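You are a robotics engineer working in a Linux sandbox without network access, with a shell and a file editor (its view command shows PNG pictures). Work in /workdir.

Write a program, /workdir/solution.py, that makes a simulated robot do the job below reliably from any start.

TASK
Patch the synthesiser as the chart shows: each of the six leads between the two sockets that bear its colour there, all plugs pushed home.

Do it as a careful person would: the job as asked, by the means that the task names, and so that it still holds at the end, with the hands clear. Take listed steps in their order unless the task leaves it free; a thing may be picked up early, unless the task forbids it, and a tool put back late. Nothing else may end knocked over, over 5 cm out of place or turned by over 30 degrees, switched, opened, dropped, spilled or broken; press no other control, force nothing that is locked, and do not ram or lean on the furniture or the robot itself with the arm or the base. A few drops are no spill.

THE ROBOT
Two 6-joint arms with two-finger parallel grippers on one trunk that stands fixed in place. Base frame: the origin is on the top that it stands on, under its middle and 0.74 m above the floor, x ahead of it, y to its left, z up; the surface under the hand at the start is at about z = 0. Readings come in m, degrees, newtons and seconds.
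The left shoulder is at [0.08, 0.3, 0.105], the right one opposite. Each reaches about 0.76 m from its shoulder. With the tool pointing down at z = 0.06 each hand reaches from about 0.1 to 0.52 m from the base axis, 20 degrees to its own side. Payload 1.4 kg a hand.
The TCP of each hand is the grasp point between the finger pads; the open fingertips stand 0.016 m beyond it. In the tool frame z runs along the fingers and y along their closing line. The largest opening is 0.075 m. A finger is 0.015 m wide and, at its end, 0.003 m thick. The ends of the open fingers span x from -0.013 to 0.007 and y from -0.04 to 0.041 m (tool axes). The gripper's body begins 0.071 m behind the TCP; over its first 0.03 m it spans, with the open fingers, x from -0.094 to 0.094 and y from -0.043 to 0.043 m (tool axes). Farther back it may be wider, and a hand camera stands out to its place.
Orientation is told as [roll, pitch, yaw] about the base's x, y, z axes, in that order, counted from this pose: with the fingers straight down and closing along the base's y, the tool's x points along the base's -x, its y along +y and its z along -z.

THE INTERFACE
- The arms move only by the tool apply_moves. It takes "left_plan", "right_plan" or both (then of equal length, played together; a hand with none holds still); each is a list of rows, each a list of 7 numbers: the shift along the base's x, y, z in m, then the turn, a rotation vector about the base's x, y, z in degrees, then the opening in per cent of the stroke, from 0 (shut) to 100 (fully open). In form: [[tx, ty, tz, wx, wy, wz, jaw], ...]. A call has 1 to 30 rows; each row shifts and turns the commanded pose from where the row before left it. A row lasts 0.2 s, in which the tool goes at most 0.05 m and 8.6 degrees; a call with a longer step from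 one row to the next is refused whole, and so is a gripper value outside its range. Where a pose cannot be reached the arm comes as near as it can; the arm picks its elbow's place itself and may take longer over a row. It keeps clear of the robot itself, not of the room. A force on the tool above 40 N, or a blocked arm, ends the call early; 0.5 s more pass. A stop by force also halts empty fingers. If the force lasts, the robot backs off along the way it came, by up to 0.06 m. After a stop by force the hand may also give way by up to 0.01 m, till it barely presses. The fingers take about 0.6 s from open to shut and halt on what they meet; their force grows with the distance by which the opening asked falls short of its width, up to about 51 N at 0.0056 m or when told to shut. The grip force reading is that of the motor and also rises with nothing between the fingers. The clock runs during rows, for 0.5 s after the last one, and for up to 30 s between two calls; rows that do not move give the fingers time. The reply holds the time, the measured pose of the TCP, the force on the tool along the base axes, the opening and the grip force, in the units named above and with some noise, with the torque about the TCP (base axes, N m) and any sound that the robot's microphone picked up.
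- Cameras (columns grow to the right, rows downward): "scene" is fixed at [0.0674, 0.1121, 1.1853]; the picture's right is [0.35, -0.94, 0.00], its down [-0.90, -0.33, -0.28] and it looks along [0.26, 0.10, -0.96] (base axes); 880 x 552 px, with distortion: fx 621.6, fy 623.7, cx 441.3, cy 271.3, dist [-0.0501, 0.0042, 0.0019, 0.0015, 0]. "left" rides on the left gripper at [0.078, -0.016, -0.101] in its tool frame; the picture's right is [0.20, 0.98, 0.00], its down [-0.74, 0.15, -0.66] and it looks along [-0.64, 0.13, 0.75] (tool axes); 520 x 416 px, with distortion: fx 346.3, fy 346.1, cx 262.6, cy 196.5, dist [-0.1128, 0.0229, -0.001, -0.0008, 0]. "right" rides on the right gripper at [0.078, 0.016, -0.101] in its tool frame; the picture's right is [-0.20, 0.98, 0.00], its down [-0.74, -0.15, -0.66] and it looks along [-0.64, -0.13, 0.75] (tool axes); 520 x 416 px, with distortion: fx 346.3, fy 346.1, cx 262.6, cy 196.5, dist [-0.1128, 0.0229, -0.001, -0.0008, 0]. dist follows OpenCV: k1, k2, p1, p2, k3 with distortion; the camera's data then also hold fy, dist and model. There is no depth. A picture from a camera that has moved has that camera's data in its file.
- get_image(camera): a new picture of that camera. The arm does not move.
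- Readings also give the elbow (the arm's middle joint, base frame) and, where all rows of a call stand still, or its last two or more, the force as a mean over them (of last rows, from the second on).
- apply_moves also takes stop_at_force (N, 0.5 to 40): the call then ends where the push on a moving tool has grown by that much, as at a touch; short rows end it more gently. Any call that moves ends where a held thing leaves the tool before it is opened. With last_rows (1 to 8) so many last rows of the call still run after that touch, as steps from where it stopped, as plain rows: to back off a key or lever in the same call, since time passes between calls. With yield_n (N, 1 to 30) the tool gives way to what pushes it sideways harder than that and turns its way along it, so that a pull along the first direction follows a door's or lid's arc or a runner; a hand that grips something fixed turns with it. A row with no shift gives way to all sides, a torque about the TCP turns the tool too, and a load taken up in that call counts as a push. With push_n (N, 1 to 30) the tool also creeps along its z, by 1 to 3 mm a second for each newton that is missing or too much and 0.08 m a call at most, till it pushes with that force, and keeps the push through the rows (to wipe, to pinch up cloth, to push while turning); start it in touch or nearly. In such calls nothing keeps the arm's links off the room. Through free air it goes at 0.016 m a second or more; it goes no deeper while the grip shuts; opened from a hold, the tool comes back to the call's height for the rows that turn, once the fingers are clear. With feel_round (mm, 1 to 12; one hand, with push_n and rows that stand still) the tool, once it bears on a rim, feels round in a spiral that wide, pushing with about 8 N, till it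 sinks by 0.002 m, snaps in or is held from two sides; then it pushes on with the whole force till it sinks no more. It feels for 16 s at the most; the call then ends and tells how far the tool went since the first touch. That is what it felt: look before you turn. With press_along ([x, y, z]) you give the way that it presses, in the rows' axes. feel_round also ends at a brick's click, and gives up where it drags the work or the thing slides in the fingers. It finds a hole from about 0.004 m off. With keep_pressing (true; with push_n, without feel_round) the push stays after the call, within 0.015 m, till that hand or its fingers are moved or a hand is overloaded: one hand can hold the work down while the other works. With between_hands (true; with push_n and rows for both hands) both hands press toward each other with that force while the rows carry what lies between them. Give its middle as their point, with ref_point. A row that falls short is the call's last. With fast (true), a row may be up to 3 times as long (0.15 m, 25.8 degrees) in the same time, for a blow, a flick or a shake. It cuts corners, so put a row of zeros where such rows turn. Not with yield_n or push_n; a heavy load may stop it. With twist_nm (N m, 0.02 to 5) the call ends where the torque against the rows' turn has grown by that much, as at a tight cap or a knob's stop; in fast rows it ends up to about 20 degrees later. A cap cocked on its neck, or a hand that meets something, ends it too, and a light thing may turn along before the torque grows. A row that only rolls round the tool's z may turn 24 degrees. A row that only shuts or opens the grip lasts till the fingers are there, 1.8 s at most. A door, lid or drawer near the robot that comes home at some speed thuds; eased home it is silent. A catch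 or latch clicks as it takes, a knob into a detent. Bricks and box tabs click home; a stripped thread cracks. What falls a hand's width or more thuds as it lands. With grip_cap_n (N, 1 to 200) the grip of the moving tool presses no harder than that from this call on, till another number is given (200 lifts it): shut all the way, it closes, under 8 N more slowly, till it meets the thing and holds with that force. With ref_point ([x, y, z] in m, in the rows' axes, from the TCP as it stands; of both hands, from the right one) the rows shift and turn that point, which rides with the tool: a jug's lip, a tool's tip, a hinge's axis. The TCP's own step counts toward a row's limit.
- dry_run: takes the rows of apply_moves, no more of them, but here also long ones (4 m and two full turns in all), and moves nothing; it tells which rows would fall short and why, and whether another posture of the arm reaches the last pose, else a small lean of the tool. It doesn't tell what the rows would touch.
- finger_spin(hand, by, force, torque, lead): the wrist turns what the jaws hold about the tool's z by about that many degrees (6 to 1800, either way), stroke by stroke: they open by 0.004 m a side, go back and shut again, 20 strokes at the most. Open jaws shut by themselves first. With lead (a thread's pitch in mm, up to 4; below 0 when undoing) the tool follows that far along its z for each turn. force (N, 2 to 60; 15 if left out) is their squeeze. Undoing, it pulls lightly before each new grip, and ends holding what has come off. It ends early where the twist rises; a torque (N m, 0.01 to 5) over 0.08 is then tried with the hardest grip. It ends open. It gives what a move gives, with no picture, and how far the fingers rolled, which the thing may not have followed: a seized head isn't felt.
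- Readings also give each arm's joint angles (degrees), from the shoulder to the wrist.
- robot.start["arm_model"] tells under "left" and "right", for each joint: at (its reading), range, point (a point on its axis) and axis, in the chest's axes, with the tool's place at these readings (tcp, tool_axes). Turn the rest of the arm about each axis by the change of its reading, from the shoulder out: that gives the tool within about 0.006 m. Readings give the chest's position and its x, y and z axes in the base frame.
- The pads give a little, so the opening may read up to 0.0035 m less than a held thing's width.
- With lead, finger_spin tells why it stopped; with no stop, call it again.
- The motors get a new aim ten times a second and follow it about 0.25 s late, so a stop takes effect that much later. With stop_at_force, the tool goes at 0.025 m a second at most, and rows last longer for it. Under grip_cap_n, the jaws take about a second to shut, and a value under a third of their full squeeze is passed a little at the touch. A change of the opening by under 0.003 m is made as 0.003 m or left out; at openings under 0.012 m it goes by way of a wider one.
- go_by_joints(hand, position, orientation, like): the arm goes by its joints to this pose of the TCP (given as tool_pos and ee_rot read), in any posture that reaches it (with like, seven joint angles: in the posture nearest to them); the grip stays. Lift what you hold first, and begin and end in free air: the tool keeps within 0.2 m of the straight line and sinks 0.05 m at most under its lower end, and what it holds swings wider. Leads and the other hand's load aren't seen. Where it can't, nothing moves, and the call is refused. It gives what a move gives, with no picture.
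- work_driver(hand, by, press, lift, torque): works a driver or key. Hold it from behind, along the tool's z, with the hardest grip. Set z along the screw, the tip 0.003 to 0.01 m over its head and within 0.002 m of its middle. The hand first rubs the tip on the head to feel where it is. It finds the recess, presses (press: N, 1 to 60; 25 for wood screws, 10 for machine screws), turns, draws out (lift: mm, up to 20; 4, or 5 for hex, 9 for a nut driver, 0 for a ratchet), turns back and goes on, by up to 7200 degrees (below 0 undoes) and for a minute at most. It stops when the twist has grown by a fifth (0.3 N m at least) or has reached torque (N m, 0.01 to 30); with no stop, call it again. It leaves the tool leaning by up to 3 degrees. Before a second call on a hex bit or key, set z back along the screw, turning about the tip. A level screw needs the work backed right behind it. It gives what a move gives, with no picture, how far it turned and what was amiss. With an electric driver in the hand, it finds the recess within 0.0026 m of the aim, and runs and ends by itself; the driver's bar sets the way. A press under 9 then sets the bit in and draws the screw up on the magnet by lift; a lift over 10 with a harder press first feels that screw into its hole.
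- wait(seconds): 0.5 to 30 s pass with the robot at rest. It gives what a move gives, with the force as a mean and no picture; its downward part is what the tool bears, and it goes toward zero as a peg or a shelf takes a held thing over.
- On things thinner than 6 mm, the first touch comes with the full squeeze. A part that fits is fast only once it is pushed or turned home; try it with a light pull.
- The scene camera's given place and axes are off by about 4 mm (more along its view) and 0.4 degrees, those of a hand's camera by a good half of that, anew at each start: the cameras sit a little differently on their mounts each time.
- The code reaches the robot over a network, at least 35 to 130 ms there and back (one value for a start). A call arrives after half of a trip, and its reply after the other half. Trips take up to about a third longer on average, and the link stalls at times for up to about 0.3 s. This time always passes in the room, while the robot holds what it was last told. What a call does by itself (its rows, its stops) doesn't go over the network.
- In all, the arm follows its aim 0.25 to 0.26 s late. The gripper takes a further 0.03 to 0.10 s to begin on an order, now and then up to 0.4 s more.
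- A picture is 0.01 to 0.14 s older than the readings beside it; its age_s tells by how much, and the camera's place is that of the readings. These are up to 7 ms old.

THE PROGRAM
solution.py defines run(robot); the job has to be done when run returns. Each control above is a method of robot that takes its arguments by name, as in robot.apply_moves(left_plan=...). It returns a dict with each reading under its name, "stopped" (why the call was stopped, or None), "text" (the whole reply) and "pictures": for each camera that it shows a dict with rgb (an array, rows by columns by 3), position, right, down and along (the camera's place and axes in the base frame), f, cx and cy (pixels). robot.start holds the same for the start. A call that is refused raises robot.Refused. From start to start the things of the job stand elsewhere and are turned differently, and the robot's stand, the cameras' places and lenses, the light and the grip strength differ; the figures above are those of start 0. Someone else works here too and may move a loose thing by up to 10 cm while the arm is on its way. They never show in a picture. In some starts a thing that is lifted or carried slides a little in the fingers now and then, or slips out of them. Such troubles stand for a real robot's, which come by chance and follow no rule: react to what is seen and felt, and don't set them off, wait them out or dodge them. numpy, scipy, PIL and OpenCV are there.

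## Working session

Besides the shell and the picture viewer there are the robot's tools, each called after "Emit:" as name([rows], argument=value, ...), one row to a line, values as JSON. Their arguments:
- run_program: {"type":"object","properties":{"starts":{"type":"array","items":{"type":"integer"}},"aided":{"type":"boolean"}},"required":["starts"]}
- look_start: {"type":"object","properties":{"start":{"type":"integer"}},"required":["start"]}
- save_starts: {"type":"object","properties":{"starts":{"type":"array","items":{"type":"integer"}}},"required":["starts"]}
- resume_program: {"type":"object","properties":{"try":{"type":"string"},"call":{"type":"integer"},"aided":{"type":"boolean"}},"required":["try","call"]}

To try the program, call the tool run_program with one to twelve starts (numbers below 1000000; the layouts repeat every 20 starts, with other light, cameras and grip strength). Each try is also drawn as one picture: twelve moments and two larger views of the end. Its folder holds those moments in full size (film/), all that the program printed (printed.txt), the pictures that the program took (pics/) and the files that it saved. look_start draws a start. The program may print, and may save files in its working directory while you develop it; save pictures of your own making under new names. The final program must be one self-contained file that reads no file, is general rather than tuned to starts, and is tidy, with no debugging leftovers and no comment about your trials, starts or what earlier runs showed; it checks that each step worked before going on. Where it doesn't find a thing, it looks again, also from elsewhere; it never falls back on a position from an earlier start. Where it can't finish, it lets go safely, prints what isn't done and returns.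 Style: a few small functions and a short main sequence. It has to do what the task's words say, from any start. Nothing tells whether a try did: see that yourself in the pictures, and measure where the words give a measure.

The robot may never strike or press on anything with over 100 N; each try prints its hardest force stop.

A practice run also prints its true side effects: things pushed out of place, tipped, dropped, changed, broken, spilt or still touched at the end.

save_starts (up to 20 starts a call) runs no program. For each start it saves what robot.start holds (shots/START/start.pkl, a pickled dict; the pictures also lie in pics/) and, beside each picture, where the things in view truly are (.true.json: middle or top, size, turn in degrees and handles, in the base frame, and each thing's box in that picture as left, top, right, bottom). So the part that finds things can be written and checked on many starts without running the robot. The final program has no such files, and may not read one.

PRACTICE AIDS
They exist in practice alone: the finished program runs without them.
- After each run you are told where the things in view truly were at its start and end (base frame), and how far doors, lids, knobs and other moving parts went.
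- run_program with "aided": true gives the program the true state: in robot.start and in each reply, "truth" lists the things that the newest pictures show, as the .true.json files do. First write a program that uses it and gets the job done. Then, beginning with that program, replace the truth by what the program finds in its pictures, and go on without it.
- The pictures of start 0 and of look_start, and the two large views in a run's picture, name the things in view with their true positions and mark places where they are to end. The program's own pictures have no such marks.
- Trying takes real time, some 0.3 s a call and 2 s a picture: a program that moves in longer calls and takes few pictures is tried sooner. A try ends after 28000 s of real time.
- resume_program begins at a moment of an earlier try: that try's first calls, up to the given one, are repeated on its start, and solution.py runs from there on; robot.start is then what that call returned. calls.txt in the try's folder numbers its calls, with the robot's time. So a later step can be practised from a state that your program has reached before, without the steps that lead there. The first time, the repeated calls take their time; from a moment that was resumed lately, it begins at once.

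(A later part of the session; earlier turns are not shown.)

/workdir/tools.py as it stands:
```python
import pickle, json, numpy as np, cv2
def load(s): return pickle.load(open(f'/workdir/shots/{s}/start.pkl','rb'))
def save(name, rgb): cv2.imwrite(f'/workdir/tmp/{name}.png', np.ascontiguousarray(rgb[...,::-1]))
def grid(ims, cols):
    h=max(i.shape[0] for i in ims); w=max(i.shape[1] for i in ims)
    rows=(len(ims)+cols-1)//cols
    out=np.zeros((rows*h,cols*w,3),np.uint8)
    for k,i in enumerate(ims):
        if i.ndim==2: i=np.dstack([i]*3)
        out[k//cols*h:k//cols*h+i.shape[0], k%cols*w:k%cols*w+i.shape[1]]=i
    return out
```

```bash
cd /workdir/runs/002_start0; ls . pics film; cat calls.txt | cut -c1-200; cut -c1-420 printed.txt | grep -v "^right_\(ft\|grip\|elb\)\|^chest\|elbow" | head -120
```

```text
.:
calls.txt
film
film.png
pics
printed.txt
solution.py

film:
00_0s.png
01_0s.png
02_6s.png
03_6s.png
04_6s.png
05_6s.png
06_10s.png
07_10s.png
08_10s.png
09_10s.png
10_12s.png
11_12s.png

pics:
000_left.json
000_left.png
000_right.json
000_right.png
000_scene.json
000_scene.png
002_left.json
002_left.png
004_left.json
004_left.png
006_left.json
006_left.png
011_right.json
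011_right.png
012_scene.json
012_scene.png
014_right.json
014_right.png
1 1.3 s apply_moves
2 1.4 s get_image
3 2.3 s apply_moves
4 2.4 s get_image
5 4.1 s apply_moves
6 4.2 s get_image
7 5.6 s apply_moves
8 7.1 s apply_moves
9 10.1 s apply_moves
10 10.2 s get_image
11 10.4 s get_image
12 11.3 s apply_moves
13 11.4 s get_image
14 11.5 s dry_run
['Refused', '_answer', '_n', 'start']
[{'name': 'red lead', 'centre': [0.528, -0.11, 0.003], 'corners': [[0.444, -0.092, 0.006], [0.444, -0.128, 0.006], [0.6, -0.122, 0.002], [0.6, -0.098, 0.002]], 'top_z': 0.006}, {'name': 'red plug', 'centre': [0.421, -0.092, 0.006], 'size': [0.012, 0.012, 0.05], 'yaw': 90.0, 'tilt': 90, 'foot_top_z': [0.0, 0.012]}, {'name': 'red plug', 'centre': [0.421, -0.128, 0.006], 'size': [0.012, 0.012, 0.05], 'yaw': 90.0, 'tilt'
go left [0.36, 0.3, 0.2] 4 real 0.93 []
time: 1.3
left_tool_pos: [0.3839, 0.2977, 0.1581]
left_ee_rot: [-0.2, -1.6, 0.0]
left_ft_force: [-0.9, -0.1, -2.6]
left_ft_torque: [-0.04, -0.32, -0.02]
left_grip_width: 0.075
left_grip_force: 0.0
left_joint angles: [0.3, 20.8, 0.0, 72.1, 85.5, 89.8, 0.3]
left hand out of reach, approached as far as the arm can: row 3 (row 3: joint 4 at its end (1 is at the shoulder); short by 0.014 m and 0.0 degrees)
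right_tool_pos: [0.3998, -0.2959, 0.1245]
right_ee_rot: [0.4, 0.0, 0.0]
right_joint angles: [0.4, 25.3, 0.0, 73.7, 81.0, 89.6, 0.4]
left joints allow a turn about the tool's z of: [120.0, -120.0]
pic left real 0.78 ['stopped', 'text', 'taken', 'truth', 'pictures']
go left [0.25, 0.3, 0.2] 5 real 0.50 []
time: 2.3
left_tool_pos: [0.3789, 0.2976, 0.1601]
left_ee_rot: [-0.2, -1.6, 0.0]
left_ft_force: [2.4, -0.1, 0.5]
left_ft_torque: [-0.04, -0.21, 0.02]
left_grip_width: 0.075
left_grip_force: 0.1
left_joint angles: [0.3, 19.6, 0.0, 73.3, 85.6, 89.8, 0.3]
left hand out of reach, approached as far as the arm can: row 1 (row 1: joint 4 at its end (1 is at the shoulder); short by 0.023 m and 3.0 degrees)
right_tool_pos: [0.3998, -0.2959, 0.1245]
right_ee_rot: [0.4, 0.0, 0.0]
right_joint angles: [0.4, 25.3, 0.0, 73.7, 81.0, 89.6, 0.4]
left joints allow a turn about the tool's z of: [120.0, -120.0]
pic left real 0.68 ['stopped', 'text', 'taken', 'truth', 'pictures']
go left [0.3, 0.3, 0.2] 5 real 1.20 []
time: 4.1
left_tool_pos: [0.2898, 0.3009, 0.2025]
left_ee_rot: [0.0, -27.9, -0.1]
left_ft_force: [2.4, 2.5, 4.5]
left_ft_torque: [-0.08, 0.19, -0.12]
left_grip_width: 0.075
left_grip_force: 0.0
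left_joint angles: [-0.4, -22.4, 0.0, 106.1, 68.4, 89.7, -0.4]
right_tool_pos: [0.3998, -0.2958, 0.1245]
right_ee_rot: [0.4, 0.0, 0.0]
right_joint angles: [0.4, 25.3, 0.0, 73.7, 81.0, 89.6, 0.4]
left joints allow a turn about the tool's z of: [130.0, -130.0]
pic left real 0.72 ['stopped', 'text', 'taken', 'truth', 'pictures']
go left [0.3, 0.3, 0.2] 4 real 0.89 []
time: 5.6
left_tool_pos: [0.3013, 0.3012, 0.1991]
left_ee_rot: [0.0, -6.4, 0.1]
left_ft_force: [-0.7, 0.6, -0.7]
left_ft_torque: [-0.01, -0.07, 0.0]
left_grip_width: 0.075
left_grip_force: 0.0
left_joint angles: [-0.3, -0.7, 0.0, 87.5, 86.8, 90.0, -0.2]
left hand out of reach, approached as far as the arm can: row 4 (row 4: joint 4 at its end (1 is at the shoulder); short by 0.002 m and 5.0 degrees)
right_tool_pos: [0.3998, -0.2959, 0.1245]
right_ee_rot: [0.4, 0.0, 0.0]
right_joint angles: [0.4, 25.3, 0.0, 73.7, 81.0, 89.6, 0.4]
left joints allow a turn about the tool's z of: [120.0, -120.0]
go left [0.3, 0.1, 0.2] 7 real 1.25 []
time: 7.1
left_tool_pos: [0.3013, 0.2814, 0.1975]
left_ee_rot: [-0.2, -6.0, 0.0]
left_ft_force: [-0.9, -0.1, -2.7]
left_ft_torque: [-0.1, -0.1, 0.0]
left_grip_width: 0.012
left_grip_force: 0.1
left_joint angles: [3.9, -0.2, 0.0, 87.4, 86.8, 90.2, 3.9]
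left hand out of reach, approached as far as the arm can: row 1 (row 1: joint 4 at its end (1 is at the shoulder); short by 0.01 m and 1.0 degrees)
right_tool_pos: [0.3998, -0.2959, 0.1245]
right_ee_rot: [0.4, 0.0, 0.0]
right_joint angles: [0.4, 25.3, 0.0, 73.7, 81.0, 89.6, 0.4]
left joints allow a turn about the tool's z of: [120.0, -110.0]
go right [0.3, -0.15, 0.15] 12 real 1.94 []
time: 10.1
left_tool_pos: [0.3014, 0.2814, 0.1976]
left_ee_rot: [-0.2, -6.0, 0.0]
left_ft_force: [-0.7, 0.0, -1.2]
left_ft_torque: [-0.07, -0.09, 0.0]
left_grip_width: 0.012
left_grip_force: 0.0
left_joint angles: [3.9, -0.2, 0.0, 87.4, 86.8, 90.3, 3.9]
right_tool_pos: [0.302, -0.1477, 0.1475]
right_ee_rot: [0.3, 0.2, 79.3]
right_joint angles: [37.9, 10.4, 0.0, 88.1, 81.8, 89.9, -41.4]
right joints allow a turn about the tool's z of: [170.0, -70.0]
pic right real 0.89 ['stopped', 'text', 'taken', 'truth', 'pictures']
pic scene real 1.07 ['stopped', 'text', 'taken', 'truth', 'pictures']
go right [0.3, -0.1, 0.2] 5 real 0.50 []
time: 11.3
left_tool_pos: [0.3014, 0.2813, 0.1976]
left_ee_rot: [-0.2, -6.0, 0.0]
left_ft_force: [-1.9, 0.6, -2.4]
left_ft_torque: [-0.04, -0.1, -0.02]
left_grip_width: 0.012
left_grip_force: 0.0
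left_joint angles: [3.9, -0.2, 0.0, 87.4, 86.8, 90.3, 3.9]
right_tool_pos: [0.3076, -0.1356, 0.1564]
right_ee_rot: [2.6, -2.2, 80.0]
right_joint angles: [37.4, 13.1, 0.0, 82.4, 84.7, 86.6, -42.6]
right hand out of reach, approached as far as the arm can: row 1 (row 1: joint 4 at its end (1 is at the shoulder); short by 0.003 m and 1.0 degrees)
right joints allow a turn about the tool's z of: [170.0, -70.0]
pic right real 0.68 ['stopped', 'text', 'taken', 'truth', 'pictures']
{'stopped': None, 'text': 'right hand would fall short: row 1 (row 1: joint 4 at its end (1 is at the shoulder); short by 0.29 m and 0.0 degrees; no clear posture reaches the last pose from here)', 'right hand would fall short': 'row 1 (row 1: joint 4 at its end (1 is at the shoulder); short by 0.29 m and 0.0 degrees; no clear posture reaches the last pose from here)', 'truth': [{'name': 'red lead', 'centre': [0.528,
```

```bash
cd /workdir; cat >> tools.py <<'E'
def rd(path): return cv2.imread(path)[...,::-1].copy()
def sheet(paths, cols, name, scale=1.0):
    ims=[]
    for p in paths:
        im=rd(p)
        if scale!=1: im=cv2.resize(im,None,fx=scale,fy=scale,interpolation=cv2.INTER_AREA if scale<1 else cv2.INTER_CUBIC)
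        cv2.putText(im,p.split('/')[-1][:-4],(4,16),0,0.55,(255,0,0),2); ims.append(im)
    save(name,grid(ims,cols))
E
cat > sh.py <<'E'
import sys,glob
from tools import *
# sh.py rundir pattern cols scale [from to]
run=sorted(glob.glob(f'/workdir/runs/{sys.argv[1]}*'))[-1]
ps=sorted(glob.glob(f'{run}/{sys.argv[2]}'))
if len(sys.argv)>5: ps=ps[int(sys.argv[5]):int(sys.argv[6])]
sheet(ps,int(sys.argv[3]),'s',float(sys.argv[4])); print(len(ps))
E
python3 sh.py 002 'pics/0[01][1-9]_[lr]*.png' 3 1
```

```text
5
```

View /workdir/tmp/s.png

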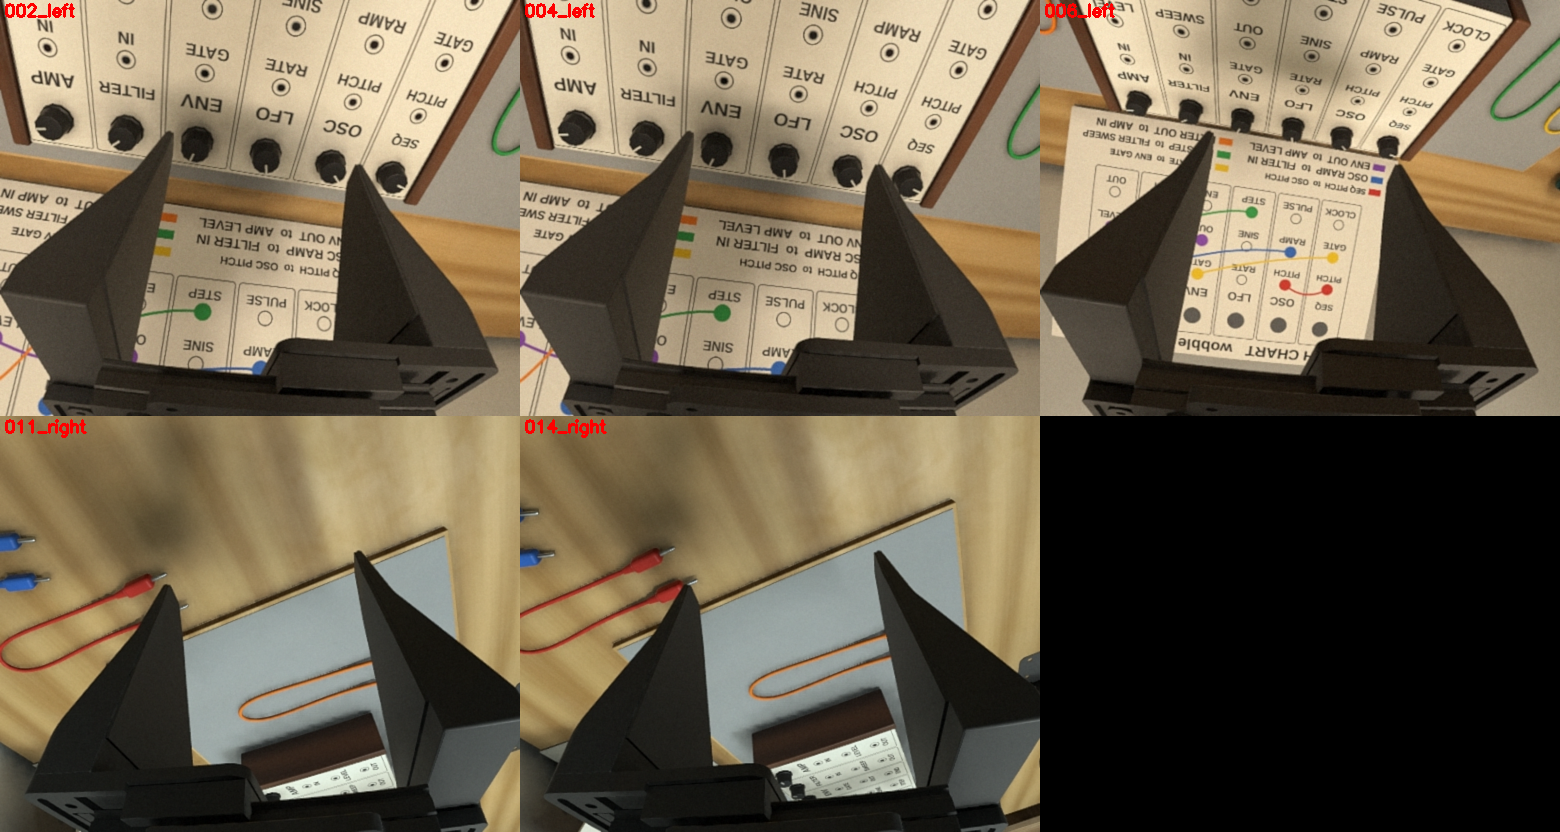

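```bash
cd /workdir; cat > kin.py <<'E'
import numpy as np
from scipy.spatial.transform import Rotation as Rot
def rot(axis,deg): 
    a=np.array(axis,float); return Rot.from_rotvec(a/np.linalg.norm(a)*deg,degrees=True).as_matrix()
def fk_model(m,q,chest=np.array([0,0,.105])):
    R=np.array(m['tool_axes']).T; p=np.array(m['tcp'])
    for j in (6,5,4,3,1,0):
        Q=rot(m['axis'][j],q[j]-m['at'][j]); c=np.array(m['point'][j])
        p=c+Q@(p-c); R=Q@R
    return p+chest,R
E
python3 -c "
from tools import *; from kin import *
np.set_printoptions(precision=4,suppress=True)
for s in (0,3,7):
  d=load(s)
  for h in ('left','right'):
    m=d['arm_model'][h]
    # zero config
    q=np.array([0,0,0,90,0,90,0.])
    pts=[]
    for k in (0,1,3,4,5,6):
        p=np.array(m['point'][k]); a=np.array(m['axis'][k])
        for j in [j for j in (6,5,4,3,1,0) if j<k]:
            Q=rot(m['axis'][j],q[j]-m['at'][j]); c=np.array(m['point'][j]); p=c+Q@(p-c); a=Q@a
        print(h,k,p,a)
    p,R=fk_model(m,q); print(p-[0,0,.105],R.ravel())
    p,R=fk_model(m,d[h+'_joint angles']); print('err',p-d[h+'_tool_pos'])
" | head -32; python3 -c "
from tools import *; from kin import *
np.set_printoptions(precision=4,suppress=True)
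m=load(0)['arm_model']
print(fk_model(m['left'],[-0.4, -22.4, 0.0, 106.1, 68.4, 89.7, -0.4])[0],[0.2898, 0.3009, 0.2025])
print(fk_model(m['right'],[37.4, 13.1, 0.0, 82.4, 84.7, 86.6, -42.6])[0],[0.3076, -0.1356, 0.1564])
def proj(c,P):
    R=np.array([c['right'],c['down'],c['along']]); K=np.array([[c['f'],0,c['cx']],[0,c['fy'],c['cy']],[0,0,1]])
    return cv2.projectPoints(np.array([R@(np.array(P)-c['position'])]),np.zeros(3),np.zeros(3),K,np.array(c['dist'],float))[0].ravel()
for s in range(20):
    d=load(s)
    for h in ('right','scene'):
        e=[]
        for t in json.load(open(f'shots/{s}/pics/000_{h}.true.json'))['things']:
            if 'plug' in t['name'] and 'box' in t:
                b=t['box']; e.append(np.array([(b[0]+b[2])/2,(b[1]+b[3])/2])-proj(d['pictures'][h],t['centre']))
        if e: print(s,h,np.median(e,0).round(1),len(e),end='   ')
    print()
"
```

```text
left 0 [ 0.06    0.3    -0.0409] [ 0.  0. -1.]
left 1 [0.08   0.2999 0.    ] [0. 1. 0.]
left 3 [0.08   0.2999 0.264 ] [0. 1. 0.]
left 4 [0.3251 0.3    0.324 ] [0. 1. 0.]
left 5 [0.3991 0.3    0.3635] [ 0. -0.  1.]
left 6 [0.4344 0.3    0.324 ] [-1.      0.0001  0.0001]
[0.5654 0.3    0.28  ] [-0.0001  0.0001  1.      0.0001  1.     -0.0001 -1.      0.     -0.0001]
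err [ 0.0002  0.     -0.0001]
right 0 [ 0.06   -0.3    -0.0409] [0. 0. 1.]
right 1 [ 0.08   -0.2999 -0.    ] [0.0001 1.     0.    ]
right 3 [ 0.08   -0.2999  0.2641] [0.0001 1.     0.    ]
right 4 [ 0.3249 -0.2999  0.3241] [0.0001 1.     0.    ]
right 5 [ 0.399  -0.3     0.3636] [-0.  0. -1.]
right 6 [ 0.4342 -0.3     0.3241] [ 1.     -0.0001 -0.    ]
[ 0.5653 -0.3001  0.2801] [-0.      0.0001  1.      0.      1.     -0.0001 -1.      0.     -0.    ]
err [-0.     -0.0001 -0.0001]
left 0 [ 0.06    0.3    -0.0409] [ 0.  0. -1.]
left 1 [0.08 0.3  0.  ] [-0.  1.  0.]
left 3 [0.08   0.2999 0.264 ] [-0.  1. -0.]
left 4 [0.325  0.3    0.3241] [-0.  1.  0.]
left 5 [0.3991 0.3    0.3635] [0.0001 0.     1.    ]
left 6 [0.4343 0.3    0.324 ] [-1.      0.      0.0001]
[0.5653 0.3    0.28  ] [-0.0001  0.      1.      0.0001  1.     -0.     -1.      0.0001 -0.0001]
err [ 0.0001  0.0002 -0.0001]
right 0 [ 0.06   -0.3    -0.0409] [0. 0. 1.]
right 1 [ 0.08   -0.2999  0.    ] [-0.0001  1.      0.    ]
right 3 [ 0.08  -0.3    0.264] [-0.0001  1.      0.    ]
right 4 [ 0.325  -0.3     0.3241] [-0.0001  1.      0.    ]
right 5 [ 0.399  -0.3     0.3635] [-0. -0. -1.]
right 6 [ 0.4343 -0.3     0.3241] [ 1.      0.0001 -0.0001]
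[ 0.5653 -0.2999  0.2801] [-0.0001 -0.0001  1.     -0.      1.      0.0001 -1.     -0.0001 -0.0001]
err [-0.0001 -0.0002  0.0003]
[0.2899 0.301  0.2027] [0.2898, 0.3009, 0.2025]
[ 0.3074 -0.1359  0.1568] [0.3076, -0.1356, 0.1564]
0 right [-1.3 19.8] 6   0 scene [-2.2  1.1] 9   
1 right [-0.6 19. ] 6   1 scene [3.4 3.7] 10   
2 right [ -3.6 -13. ] 5   2 scene [ 2.2 -4.1] 11   
3 right [-3.6  3.8] 6   3 scene [12.8  2.9] 9   
4 right [ 2.  10.3] 6   4 scene [0.9 0.4] 10   
5 right [-5.8  7.6] 6   5 scene [-2.3 -2.3] 9   
6 right [-11.9  12.2] 5   6 scene [ 1.5 -1.6] 10   
7 right [-6.4  5.1] 6   7 scene [-3.   2.8] 10   
8 right [-2.1 14.7] 5   8 scene [-2.6 -3.4] 10   
9 right [2.  4.6] 4   9 scene [ 1.9 -4.9] 10   
10 right [ -2.  -14.3] 6   10 scene [ 0.8 -2.3] 10   
11 right [-4.4 11.1] 6   11 scene [-1.9  4.9] 6   
12 right [  0.6 -16.7] 6   12 scene [ 0.3 -1.5] 7   
13 right [2.4 3.8] 4   13 scene [1.3 2.4] 8   
14 right [2.7 4.2] 6   14 scene [-0.  -0.4] 10   
15 right [ 0.6 -0.2] 6   15 scene [-2.2 -4.7] 9   
16 right [-8.2  0.4] 6   16 scene [-3.4  1.9] 8   
17 right [-6.   7.2] 6   17 scene [-1.3 -0.9] 10   
18 right [  1.7 -13.9] 6   18 scene [-2.6 -2. ] 10   
19 right [-1.6  7.4] 6   19 scene [-1.8  3.3] 10   
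```

```bash
cd /workdir
cat > base.py <<'E'
import numpy as np, cv2, pickle
from scipy.spatial.transform import Rotation as Rot
np.set_printoptions(precision=4,suppress=True,linewidth=200)
X,Y,Z=np.eye(3)
DOWN=np.diag([-1.,1,-1])
def unit(v): return np.asarray(v,float)/np.linalg.norm(v)
def rot(axis,deg): return Rot.from_rotvec(unit(axis)*deg,degrees=True).as_matrix()
def rotvec(R): return Rot.from_matrix(R).as_rotvec(degrees=True)
def ori(*rpy): return Rot.from_euler('xyz',rpy,degrees=True).as_matrix()@DOWN
def frame(z,x):
    z=unit(z); x=unit(x-z*np.dot(x,z)); return np.column_stack([x,np.cross(z,x),z])
AHEAD=np.array([[0,0,1.],[0,1,0],[-1,0,0]])
UPPER,FORE,WRIST,HAND=0.264,np.array([0.245,0,0.06]),0.074,np.array([0.044,0,0.1663])
LOW=np.array([-140,-88,-88,-88,-88,-118.]); HIGH=np.array([140,118,85,88,88,118.])
def foot(side): return np.array([0.06,0.3*side,0.105])
def fk(side,q,links=False):
    A=rot(Z,q[0]); sh=foot(side)+A@(0.02*X)
    A=A@rot(Y,q[1]); el=sh+A@(UPPER*Z)
    A=A@rot(Y,q[2]); wr=el+A@FORE
    A=A@rot(Y,q[3]); w=wr+A@(WRIST*X)
    R=A@rot(Z,q[4])@rot(X,q[5])@AHEAD
    if links: return sh,el,wr,w,A,R
    return w+R@HAND,R
def ik(side,p,R):
    w=p-R@HAND-foot(side)
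    az=np.degrees(np.arctan2(w[1],w[0]))
    pitch,swing,roll=Rot.from_matrix(rot(Z,-az)@R@AHEAD.T).as_euler('YZX',degrees=True)
    if pitch<-120: pitch+=360
    u=np.hypot(*w[:2])-0.02-WRIST*np.cos(np.radians(pitch)); v=w[2]+WRIST*np.sin(np.radians(pitch))
    d,f=np.hypot(u,v),np.linalg.norm(FORE)
    if not 0.06<d<UPPER+f-1e-4: return None
    sh=np.degrees(np.arctan2(u,v)-np.arccos((UPPER**2+d*d-f*f)/(2*UPPER*d)))
    el=np.degrees(np.arccos((d*d-UPPER**2-f*f)/(2*UPPER*f))-np.arctan2(FORE[0],FORE[2]))
    return np.array([az,sh,el,pitch-sh-el,swing,roll])
def margin(q):
    if q is None: return -99.
    return float(min((q-LOW).min(),(HIGH-q).min(),(q[2]+76)-8))
class Arm:
    def __init__(s,robot,name):
        s.robot,s.name=robot,name; s.side=1 if name=='left' else -1
        s.note(robot.start); s.cp,s.cR=s.p.copy(),s.R.copy(); s.jaw=100*min(s.width/0.075,1)
    def note(s,r):
        n=s.name; s.r=r
        s.p=np.array(r[n+'_tool_pos']); s.R=ori(*r[n+'_ee_rot']); s.width=r[n+'_grip_width']; s.force=np.array(r[n+'_ft_force'])
        j=r[n+'_joint angles']; s.q=np.array([-s.side*j[0],j[1],j[3]-90,j[4],s.side*(j[5]-90),-s.side*j[6]])
    def play(s,poses,**kw):
        for i in range(0,len(poses),30):
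            rows=[]
            for p,R in poses[i:i+30]:
                rows.append([*(p-s.cp),*rotvec(R@s.cR.T),s.jaw]); s.cp,s.cR=np.array(p),R
            r=s.robot.apply_moves(**{s.name+'_plan':rows},**kw); s.note(r)
            extra=[l for l in r['text'].split('\n') if not l.startswith(('left_','right_','chest','time')) and 'allow a turn' not in l]
            if extra or r['stopped']: print('  !',r['stopped'],extra)
        return r
    def line(s,p,R=None,step=0.03,turn=6,**kw):
        R=s.cR if R is None else R; p=np.array(p,float); w=rotvec(R@s.cR.T)
        n=int(max(np.linalg.norm(p-s.cp)/step,np.linalg.norm(w)/turn))+1
        return s.play([(s.cp+(p-s.cp)*k/n,Rot.from_rotvec(w*k/n,degrees=True).as_matrix()@s.cR) for k in range(1,n+1)],**kw)
    def joint(s,p,R,step=0.035,turn=7):
        q0=ik(s.side,s.cp,s.cR); q1=ik(s.side,np.array(p,float),R)
        assert margin(q1)>0,(p,q1)
        n=2
        while True:
            P=[fk(s.side,q0+(q1-q0)*k/n) for k in range(n+1)]
            k=max(max(np.linalg.norm(b[0]-a[0])/step,np.linalg.norm(rotvec(b[1]@a[1].T))/turn) for a,b in zip(P,P[1:]))
            if k<=1: break
            n=int(n*k)+1
        return s.play(P[1:])
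    def grip(s,jaw,**kw):
        s.jaw=jaw; return s.play([(s.cp,s.cR)],**kw)
    def show(s,tag=''):
        print(tag,s.name,'t',s.r['time'],'p',s.p,'err mm',((s.p-s.cp)*1000).round(1),'deg',rotvec(s.R@s.cR.T).round(1),'F',s.force,'w',s.width,'q',s.q.round(1))
LOG=[]
def snap(robot,cam,arms=(),tag=''):
    r=robot.get_image(camera=cam); pic=r['pictures'][cam]
    LOG.append(dict(cam=cam,tag=tag,pic=pic,truth=r.get('truth'),arms={a.name:dict(p=a.p,R=a.R,q=a.q,cp=a.cp,cR=a.cR,w=a.width) for a in arms}))
    return pic
def dump(): pickle.dump(LOG,open('log.pkl','wb'))
E
cat > mk.sh <<'E'
#!/bin/bash
cd /workdir; cat base.py "$@" > solution.py; python3 -c "import solution"
E
chmod +x mk.sh
python3 -c "
from base import *
from tools import *
d=load(3)
class Rb: start=d
for n in ('left','right'):
    a=Arm(Rb,n); print(a.q, ik(a.side,a.p,a.R), fk(a.side,a.q)[0]-a.p)
print('reach map, margin for tool pitch (neg = pointing outward), left arm, radial distance from foot')
for z in (0.016,0.08,0.13,0.2,0.3):
    for tilt in (15,0,-15,-30,-45):
        print(z,tilt,[int(margin(ik(1,np.array([0.06+r,0.3,z]),ori(0,tilt,0)))) for r in np.arange(0.1,0.66,0.05)])
"

```

```text
[24.5  8.1  9.  73.2  0.  24.3] [24.5008  8.0994  8.98   73.2764 -0.0582 24.4005] [ 0.0001  0.0002 -0.0001]
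[  0.4  26.5 -16.7  81.6   0.4   0.4] [  0.4344  26.5038 -16.6517  81.5448   0.4106   0.4343] [-0.     -0.0003  0.0002]
reach map, margin for tool pitch (neg = pointing outward), left arm, radial distance from foot
0.016 15 [27, 28, 26, 22, 16, 8, -4, -99, -99, -99, -99, -99]
0.016 0 [25, 34, 38, 37, 34, 29, 22, 9, -99, -99, -99, -99]
0.016 -15 [18, 24, 32, 41, 51, 49, 45, 38, 28, -99, -99, -99]
0.016 -30 [12, 14, 20, 27, 37, 48, 60, 64, 58, 40, -99, -99]
0.016 -45 [-10, 6, 7, 13, 22, 32, 43, 55, 69, 67, 48, 16]
0.08 15 [10, 12, 11, 8, 3, -4, -99, -99, -99, -99, -99, -99]
0.08 0 [15, 20, 22, 22, 20, 15, 8, -99, -99, -99, -99, -99]
0.08 -15 [18, 27, 33, 36, 37, 35, 31, 25, 10, -99, -99, -99]
0.08 -30 [20, 29, 33, 39, 48, 55, 54, 50, 45, 26, -99, -99]
0.08 -45 [3, 18, 22, 26, 33, 41, 51, 63, 72, 59, 37, -99]
0.13 15 [-1, 0, 0, -2, -7, -17, -99, -99, -99, -99, -99, -99]
0.13 0 [4, 8, 11, 11, 9, 4, -5, -99, -99, -99, -99, -99]
0.13 -15 [9, 16, 22, 24, 25, 24, 20, 12, -99, -99, -99, -99]
0.13 -30 [14, 24, 32, 38, 42, 43, 42, 39, 33, -2, -99, -99]
0.13 -45 [12, 24, 34, 37, 43, 51, 60, 64, 61, 49, 24, -99]
0.2 15 [-16, -15, -15, -18, -26, -99, -99, -99, -99, -99, -99, -99]
0.2 0 [-10, -6, -4, -5, -8, -16, -99, -99, -99, -99, -99, -99]
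0.2 -15 [-3, 2, 6, 9, 9, 7, 0, -99, -99, -99, -99, -99]
0.2 -30 [3, 12, 18, 23, 26, 27, 26, 21, 2, -99, -99, -99]
0.2 -45 [11, 21, 31, 38, 44, 47, 49, 48, 45, 28, -99, -99]
0.3 15 [-40, -40, -45, -99, -99, -99, -99, -99, -99, -99, -99, -99]
0.3 0 [-32, -31, -32, -41, -99, -99, -99, -99, -99, -99, -99, -99]
0.3 -15 [-23, -19, -17, -17, -23, -99, -99, -99, -99, -99, -99, -99]
0.3 -30 [-13, -6, -2, 1, 2, 0, -99, -99, -99, -99, -99, -99]
0.3 -45 [-1, 6, 13, 18, 22, 24, 24, 21, -99, -99, -99, -99]
```

```bash
cd /workdir; cat >> base.py <<'E'
from scipy.optimize import least_squares
def mount(robot,name):
    r=robot.start; c=r['pictures'][name]; R=ori(*r[name+'_ee_rot'])
    return R.T@(c['position']-np.array(r[name+'_tool_pos'])), R.T@np.column_stack([c['right'],c['down'],c['along']])
def view_pose(arm,eye,target,up=0.2,q0=None):
    mp,mR=mount(arm.robot,arm.name); ray=mR@unit([0,-up,1]); eye=np.array(eye,float); target=np.array(target,float)
    def res(q):
        p,R=fk(arm.side,q); c=p+R@mp
        return np.r_[(c-eye)*10,(R@ray-unit(target-c))*5,q[5]*0.001]
    best=min((least_squares(res,np.clip(q,LOW+7,HIGH-7),bounds=(LOW+6,HIGH-6)) for q in ([arm.q,np.array([0,0,0,30,0,0.])] if q0 is None else [q0])),key=lambda s:s.cost)
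    p,R=fk(arm.side,best.x); print('view',best.x.round(),p,p+R@mp,round(best.cost,4))
    return p,R
def things(robot_or_reply,name): return [t for t in robot_or_reply['truth'] if t['name']==name]
E
python3 - <<'E'
import sys; sys.path.insert(0,'/workdir')
from base import *
from tools import *
d=load(19)
class Rb: start=d
L,R=Arm(Rb,'left'),Arm(Rb,'right')
print(mount(Rb,'left'),mount(Rb,'right'))
view_pose(R,[0.3,-0.25,0.16],[0.32,0.02,0.16])
view_pose(L,[0.15,0.2,0.3],[0.33,0.15,0.06])
view_pose(L,[0.25,0.15,0.33],[0.33,0.15,0.06])
view_pose(L,[0.25,0.15,0.25],[0.55,0.15,0.15])
view_pose(L,[0.3,0.15,0.2],[0.4,-0.15,0.2])
E
```

```text
(array([ 0.0786, -0.0157, -0.101 ]), array([[ 0.2022, -0.7387, -0.6431],
       [ 0.9794,  0.1527,  0.1326],
       [ 0.0003, -0.6565,  0.7543]])) (array([ 0.0781,  0.0156, -0.1011]), array([[-0.2033, -0.7395, -0.6417],
       [ 0.9791, -0.1536, -0.1333],
       [-0.    , -0.6554,  0.7552]]))
view [ 14. -18.  30.  46.  55. -69.] [ 0.3077 -0.1227  0.1792] [ 0.2997 -0.2497  0.16  ] 0.0024
view [-15. -14.   9.  82. -17. -20.] [0.2407 0.1863 0.2092] [0.15   0.2001 0.2999] 0.0002
view [ -6.  -3.   6.  82. -26. -56.] [0.2948 0.1674 0.2101] [0.2499 0.1502 0.3297] 0.0016
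view [-47.   8.  -6.  66.  46.   0.] [0.3758 0.1378 0.2241] [0.25 0.15 0.25] 0.0
view [-18.  13.   7.  34. -73.  -0.] [0.3564 0.0344 0.2098] [0.3  0.15 0.2 ] 0.0
```

```bash
cd /workdir; cat > e2.py <<'E'
def run(robot):
    L,R=Arm(robot,'left'),Arm(robot,'right'); A=(L,R)
    L.jaw=16
    L.joint([0.33,0.25,0.16],ori(0,-20,0)); L.show()
    for eye,tg,up in [([0.15,0.2,0.3],[0.33,0.15,0.06],.3),([0.18,0.12,0.27],[0.33,0.14,0.06],.3),([0.2,0.15,0.22],[0.33,0.14,0.06],.3),([0.22,0.15,0.3],[0.55,0.15,0.13],.3),([0.25,0.15,0.22],[0.55,0.15,0.13],.3)]:
        L.joint(*view_pose(L,eye,tg,up)); L.show(); snap(robot,'left',A,'panel')
    L.joint([0.3,0.2,0.13],ori(0,-10,-30)); L.show()
    L.joint([0.3,0.0,0.12],ori(0,0,0)); L.show()
    R.jaw=16
    R.joint([0.33,-0.27,0.16],ori(0,-20,0))
    R.joint(*view_pose(R,[0.33,-0.32,0.14],[0.32,0.0,0.2],0.25)); R.show(); snap(robot,'right',A,'side')
    L.joint([0.3,0.0,0.12],ori(0,0,-90)); L.show(); snap(robot,'right',A,'front')
    L.grip(100);  snap(robot,'right',A,'front'); snap(robot,'scene',A)
    L.grip(16)
    L.joint([0.3,0.16,0.13],ori(0,-10,-30)); L.show(); snap(robot,'left',A,'h')
    for ax in (X,Y,Z):
        for d in [0.002]*4+[-0.002]*6+[0.002]*2:
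            L.line(L.cp+ax*d); L.show(str(ax*d))
            if ax[2]==0 or True: snap(robot,'left',A,'h')
    dump()
E
./mk.sh e2.py
```

```text
(no output)
```

Emit:
run_program(starts=[19])

```text
start 19: the program ran to its end; ended at 60 s after 96 calls; force stops 0; side effects: none; picture: runs/003_start19/film.png
truly, at the start (base frame, m): red lead middle [0.539, -0.264, 0.003]; red plug middle [0.433, -0.242, 0.006], turned 88.0 degrees; red plug middle [0.431, -0.277, 0.006], turned 88.0 degrees; yellow lead middle [0.322, 0.444, 0.012]; yellow plug middle [0.214, 0.46, 0.015], turned 91.0 degrees; yellow plug middle [0.215, 0.425, 0.015], turned 91.0 degrees; blue lead middle [0.636, -0.316, 0.003]; blue plug middle [0.528, -0.306, 0.006], turned 94.0 degrees; blue plug middle [0.531, -0.341, 0.006], turned 94.0 degrees; green lead middle [0.323, 0.374, 0.012]; green plug middle [0.215, 0.39, 0.015], turned 91.0 degrees; green plug middle [0.216, 0.355, 0.015], turned 91.0 degrees; purple lead middle [0.483, -0.408, 0.003]; purple plug middle [0.377, -0.383, 0.006], turned 86.0 degrees; purple plug middle [0.375, -0.418, 0.006], turned 86.0 degrees; orange lead middle [0.33, -0.086, 0.012]
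truly, at the end (base frame, m): red lead middle [0.539, -0.264, 0.003]; red plug middle [0.433, -0.242, 0.006], turned 88.0 degrees; red plug middle [0.431, -0.277, 0.006], turned 88.0 degrees; yellow lead middle [0.322, 0.444, 0.012]; yellow plug middle [0.214, 0.46, 0.015], turned 91.0 degrees; yellow plug middle [0.215, 0.425, 0.015], turned 91.0 degrees; blue lead middle [0.636, -0.316, 0.003]; blue plug middle [0.528, -0.306, 0.006], turned 94.0 degrees; blue plug middle [0.531, -0.341, 0.006], turned 94.0 degrees; green plug middle [0.215, 0.39, 0.015], turned 91.0 degrees; green plug middle [0.216, 0.355, 0.015], turned 91.0 degrees; purple lead middle [0.483, -0.408, 0.003]; purple plug middle [0.377, -0.383, 0.006], turned 86.0 degrees; purple plug middle [0.375, -0.418, 0.006], turned 86.0 degrees; orange lead middle [0.33, -0.086, 0.012]; orange plug middle [0.223, -0.07, 0.015], turned 91.0 degrees
0.3    0.1569 0.1305] err mm [0.  0.9 0.5] deg [-0.1  0.  -0. ] F [-2.6  2.1 -2.1] w 0.0119 q [-30.7   1.9  10.5  67.6   0.   -0.7]
[0.    0.002 0.   ] left t 48.6 p [0.3001 0.1579 0.1299] err mm [ 0.1 -0.1 -0.1] deg [-0.1  0.  -0. ] F [ 2.4 -0.9  1.1] w 0.0119 q [-30.6   1.8  10.7  67.5   0.   -0.6]
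[0.    0.002 0.   ] left t 49.5 p [0.3008 0.1596 0.1301] err mm [ 0.8 -0.4  0.1] deg [-0.1  0.  -0. ] F [ 1.8 -1.5  1.3] w 0.0119 q [-30.2   1.8  10.7  67.5   0.   -0.2]
[0.    0.    0.002] left t 50.3 p [0.3    0.1601 0.13  ] err mm [ 0.   0.1 -2. ] deg [0.1 0.3 0. ] F [-0.8 -0.6 -1.2] w 0.0119 q [-30.2   1.8  10.6  67.8   0.   -0.3]
[0.    0.    0.002] left t 51.2 p [0.3003 0.1592 0.1334] err mm [ 0.3 -0.8 -0.6] deg [0.1 0.2 0. ] F [-3.   1.7 -3.2] w 0.0119 q [-30.3   1.9   9.9  68.4   0.   -0.3]
[0.    0.    0.002] left t 52.0 p [0.2999 0.1598 0.1346] err mm [-0.1 -0.2 -1.4] deg [0.1 0.2 0. ] F [-0.2 -0.1 -1.1] w 0.0119 q [-30.3   1.8   9.6  68.8   0.   -0.3]
[0.    0.    0.002] left t 52.8 p [0.3002 0.1602 0.136 ] err mm [ 0.2  0.2 -2. ] deg [0.1 0.2 0. ] F [-0.4  0.3 -2.2] w 0.0119 q [-30.2   1.8   9.3  69.    0.   -0.2]
[-0.    -0.    -0.002] left t 53.7 p [0.3004 0.1601 0.1359] err mm [ 0.4  0.1 -0.1] deg [0.1 0.2 0. ] F [ 0.7 -2.   0.6] w 0.0119 q [-30.2   1.8   9.4  69.    0.   -0.2]
[-0.    -0.    -0.002] left t 54.5 p [0.3002 0.1602 0.1335] err mm [ 0.2  0.2 -0.5] deg [0.1 0.2 0. ] F [ 2.7 -1.9  1.3] w 0.0119 q [-30.2   1.8   9.9  68.5   0.   -0.2]
[-0.    -0.    -0.002] left t 55.4 p [0.2995 0.1604 0.1313] err mm [-0.5  0.4 -0.7] deg [0.2 0.3 0. ] F [ 1.7 -2.   0.8] w 0.0119 q [-30.2   1.8  10.4  68.2   0.   -0.2]
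[-0.    -0.    -0.002] left t 56.2 p [0.2995 0.1601 0.1295] err mm [-0.5  0.1 -0.5] deg [0.1 0.3 0. ] F [ 1.6 -1.9  1. ] w 0.0119 q [-30.3   1.8  10.8  67.8   0.   -0.2]
[-0.    -0.    -0.002] left t 57.0 p [0.2992 0.1601 0.1272] err mm [-0.8  0.1 -0.8] deg [0.2 0.3 0. ] F [ 2.6 -1.   1.4] w 0.0119 q [-30.3   1.8  11.4  67.3   0.   -0.3]
[-0.    -0.    -0.002] left t 57.9 p [0.2998 0.1597 0.1271] err mm [-0.2 -0.3  1.1] deg [0.1 0.3 0. ] F [-0.2 -0.2  1. ] w 0.0119 q [-30.3   1.8  11.4  67.1   0.   -0.2]
[0.    0.    0.002] left t 58.7 p [0.2997 0.1596 0.1272] err mm [-0.3 -0.4 -0.8] deg [ 0.2  0.3 -0.1] F [ 1.   0.1 -0.3] w 0.0119 q [-30.3   1.8  11.4  67.1   0.   -0.2]
[0.    0.    0.002] left t 59.6 p [0.3    0.1596 0.1276] err mm [ 0.  -0.4 -2.4] deg [ 0.1  0.2 -0.1] F [-1.1  1.  -0.9] w 0.0119 q [-30.3   1.8  11.2  67.2   0.   -0.2]
```

```bash
cd /workdir; ls runs/003*; head -40 runs/003*/printed.txt | cut -c1-170; python3 sh.py 003 'pics/0[0-3][0-9]_[lr]*.png' 3 1 2 11
```

```text
calls.txt
film
film.png
log.pkl
pics
printed.txt
solution.py
 left t 1.5 p [0.3275 0.25   0.1618] err mm [-2.5 -0.   1.8] deg [-0.4  0.4 -0.2] F [3.9 0.2 1.5] w 0.0119 q [-11.   -7.9  13.4  65.2   3.3 -10.2]
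view [-21. -14.   5.  82.  -9. -17.] [0.2493 0.186  0.2188] [0.15   0.2001 0.2999] 0.0002
 left t 2.9 p [0.2488 0.1896 0.2157] err mm [-0.5  3.6 -3.1] deg [ 0.4 -0.  -0.1] F [-3.5  3.4 -6.8] w 0.0119 q [-20.6 -14.2   6.2  81.6  -8.5 -16.5]
view [-37.   2.  -3.  82.   8. -34.] [0.2778 0.1334 0.1868] [0.18   0.1202 0.2699] 0.0006
 left t 4.3 p [0.2769 0.1334 0.1847] err mm [-0.9 -0.  -2.1] deg [-0.4 -0.1 -0.2] F [-2.7  3.2 -4.4] w 0.0119 q [-36.9   1.5  -1.7  81.2   7.3 -33.3]
view [-51.  11.   3.  74.  25.   0.] [0.2958 0.1223 0.1382] [0.2  0.15 0.22] 0.0
 left t 6.7 p [0.2952 0.122  0.1398] err mm [-0.6 -0.3  1.6] deg [-0.2 -0.1  0.2] F [-0.4  2.6 -0.3] w 0.0119 q [-50.6  10.5   2.7  74.1  24.6  -0.3]
view [-50.   9. -19.  82.  41.  -3.] [0.3427 0.1311 0.265 ] [0.22 0.15 0.3 ] 0.0
 left t 8.3 p [0.3411 0.1307 0.2617] err mm [-1.6 -0.4 -3.3] deg [ 0.1  0.6 -0.2] F [-2.4  5.4 -6. ] w 0.0119 q [-50.1   8.5 -18.3  81.9  40.8  -3.3]
view [-46.   0.   7.  50.  44.   0.] [0.3776 0.1343 0.2101] [0.25 0.15 0.22] 0.0
 left t 9.5 p [0.3776 0.1323 0.2084] err mm [-0.  -2.  -1.7] deg [ 0.   0.4 -0.2] F [ 2.5 -6.1  2.7] w 0.0119 q [-46.5   0.8   6.7  50.5  43.8  -0.2]
 left t 11.9 p [0.2997 0.1995 0.1286] err mm [-0.3 -0.5 -1.4] deg [ 0.2 -0.1  0.1] F [-4.4  0.7 -3.9] w 0.0119 q [-23.2  -2.3  15.2  67.2  -1.    6.6]
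 left t 13.8 p [ 0.3004 -0.0022  0.1188] err mm [ 0.4 -2.2 -1.2] deg [-0.4 -0.4 -0. ] F [ 6.9 -6.3  2.1] w 0.0119 q [-46.7  32.6 -26.2  83.    0.  -46.8]
view [-14. -43.  79. -25.  82. -85.] [ 0.3032 -0.1983  0.1734] [ 0.33   -0.3197  0.1397] 0.0036
 right t 20.7 p [ 0.3026 -0.1975  0.1717] err mm [-0.6  0.8 -1.7] deg [ 0.   0.7 -0.1] F [ 4.8 -4.8  2.3] w 0.0119 q [-13.9 -44.   78.9 -23.2  81.2 -85. ]
 left t 24.1 p [0.3011 0.0018 0.1213] err mm [1.1 1.8 1.3] deg [-0.2 -0.1  0.5] F [-2.9  4.4 -2.4] w 0.0119 q [-54.8  34.2 -29.2  84.8   0.   34.8]
 left t 29.1 p [0.3013 0.1601 0.1287] err mm [ 1.3  0.1 -1.3] deg [ 0.3  0.3 -0.1] F [ 3.3 -2.3  2.7] w 0.0119 q [-30.2   2.2  10.6  67.6   0.1  -0. ]
[0.002 0.    0.   ] left t 29.9 p [0.3013 0.16   0.1286] err mm [-0.7 -0.  -1.4] deg [ 0.3  0.4 -0.2] F [ 0.2  0.5 -0.3] w 0.0119 q [-30.2   2.3  10.6  67.6   0.   -0. ]
[0.002 0.    0.   ] left t 30.8 p [0.3021 0.1598 0.1289] err mm [-1.9 -0.2 -1.1] deg [ 0.2  0.3 -0.1] F [-2.8  0.9 -0.1] w 0.0119 q [-30.1   2.3  10.4  67.6   0.   -0. ]
[0.002 0.    0.   ] left t 31.6 p [0.3044 0.1586 0.1299] err mm [-1.6 -1.4 -0.1] deg [ 0.1  0.1 -0.1] F [-2.3  0.8  0.1] w 0.0119 q [-30.1   2.6   9.9  67.6   0.   -0. ]
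[0.002 0.    0.   ] left t 32.4 p [0.3062 0.1592 0.1298] err mm [-1.8 -0.8 -0.2] deg [0.  0.1 0.1] F [-1.8 -0.1 -1.4] w 0.0119 q [-29.8   2.9   9.6  67.6   0.    0.1]
[-0.002 -0.    -0.   ] left t 33.3 p [0.306  0.1589 0.1299] err mm [ 0.  -1.1 -0.1] deg [0.  0.1 0.1] F [1. 0. 0.] w 0.0119 q [-29.9   2.9   9.6  67.6   0.    0.1]
[-0.002 -0.    -0.   ] left t 34.1 p [0.305  0.1593 0.1284] err mm [ 1.  -0.7 -1.6] deg [0.1 0.3 0. ] F [ 4.1 -2.4  2.9] w 0.0119 q [-29.9   2.9  10.   67.4   0.    0.1]
[-0.002 -0.    -0.   ] left t 35.0 p [0.3034 0.1591 0.129 ] err mm [ 1.4 -0.9 -1. ] deg [0.1 0.2 0.1] F [1.5 0.  1.9] w 0.0119 q [-30.1   2.5  10.3  67.5   0.   -0.1]
[-0.002 -0.    -0.   ] left t 35.9 p [0.3007 0.1587 0.1287] err mm [ 0.7 -1.3 -1.3] deg [0.1 0.3 0. ] F [ 1.7 -1.   0.6] w 0.0119 q [-30.4   2.1  10.7  67.4   0.   -0.4]
[-0.002 -0.    -0.   ] left t 36.7 p [0.2991 0.1595 0.128 ] err mm [ 1.1 -0.5 -2. ] deg [0.2 0.3 0. ] F [ 1.2 -0.1  0.8] w 0.0119 q [-30.4   1.8  11.2  67.4   0.   -0.4]
[-0.002 -0.    -0.   ] left t 37.5 p [0.2963 0.1599 0.1286] err mm [ 0.3 -0.1 -1.4] deg [ 0.1  0.3 -0. ] F [ 1.3 -0.3  1.6] w 0.0119 q [-30.6   1.1  11.7  67.4   0.1  -0.
[0.002 0.    0.   ] left t 38.4 p [0.2967 0.1604 0.1285] err mm [-1.3  0.4 -1.5] deg [0.1 0.3 0.1] F [ 0.2  0.  -0.2] w 0.0119 q [-30.5   1.2  11.7  67.4   0.   -0.6]
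[0.002 0.    0.   ] left t 39.2 p [0.2982 0.1607 0.1299] err mm [-1.8  0.7 -0.1] deg [0.  0.1 0.1] F [-1.3 -0.1 -0.6] w 0.0119 q [-30.3   1.2  11.4  67.5   0.   -0.4]
[0.    0.002 0.   ] left t 40.1 p [0.2982 0.1614 0.13  ] err mm [-1.8 -0.6  0. ] deg [0.  0.1 0.1] F [-0.7 -0.4 -0.9] w 0.0119 q [-30.1   1.2  11.4  67.5   0.   -0.3]
[0.    0.002 0.   ] left t 40.9 p [0.2996 0.1636 0.1297] err mm [-0.4 -0.4 -0.3] deg [0.  0.1 0.2] F [ 0.  -0.1  0.7] w 0.0119 q [-29.7   1.2  11.4  67.5   0.    0.2]
[0.    0.002 0.   ] left t 41.8 p [0.3001 0.1653 0.1296] err mm [ 0.1 -0.7 -0.4] deg [0.1 0.  0.2] F [ 2.7 -1.9  1.4] w 0.0119 q [-29.3   1.1  11.5  67.5   0.    0.4]
[0.    0.002 0.   ] left t 42.6 p [0.3012 0.1675 0.1297] err mm [ 1.2 -0.5 -0.3] deg [0.1 0.  0.2] F [ 0.7 -1.3  1.2] w 0.0119 q [-28.9   1.1  11.5  67.5   0.    0.9]
[-0.    -0.002 -0.   ] left t 43.5 p [0.3005 0.1661 0.1296] err mm [ 0.5  0.1 -0.4] deg [ 0.2 -0.   0. ] F [ 3.4 -0.6  1.5] w 0.0119 q [-29.3   1.1  11.5  67.5   0.    0.
[-0.    -0.002 -0.   ] left t 44.3 p [0.2998 0.1652 0.1298] err mm [-0.2  1.2 -0.2] deg [0.1 0.  0.1] F [ 0.3  0.5 -0.2] w 0.0119 q [-29.4   1.1  11.5  67.5   0.    0.5]
[-0.    -0.002 -0.   ] left t 45.1 p [0.2993 0.163  0.1299] err mm [-0.7  1.  -0.1] deg [ 0.1 -0.   0.1] F [-2.   2.5 -0.9] w 0.0119 q [-29.8   1.2  11.4  67.5   0.1   0.
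[-0.    -0.002 -0.   ] left t 46.0 p [0.2988 0.1619 0.13  ] err mm [-1.2  1.9  0. ] deg [-0. -0.  0.] F [-1.3  1.5 -0.8] w 0.0119 q [-30.1   1.2  11.4  67.5   0.   -0.1]
[-0.    -0.002 -0.   ] left t 46.9 p [0.3005 0.16   0.1303] err mm [0.5 2.  0.3] deg [-0.1  0.   0.2] F [-6.8  3.8 -4. ] w 0.0119 q [-30.1   1.7  10.8  67.6  -0.1  -0.3]
[-0.    -0.002 -0.   ] left t 47.8 p [0.3    0.1569 0.1305] err mm [0.  0.9 0.5] deg [-0.1  0.  -0. ] F [-2.6  2.1 -2.1] w 0.0119 q [-30.7   1.9  10.5  67.6   0.   -0.7]
[0.    0.002 0.   ] left t 48.6 p [0.3001 0.1579 0.1299] err mm [ 0.1 -0.1 -0.1] deg [-0.1  0.  -0. ] F [ 2.4 -0.9  1.1] w 0.0119 q [-30.6   1.8  10.7  67.5   0.   -0.6]
9
```

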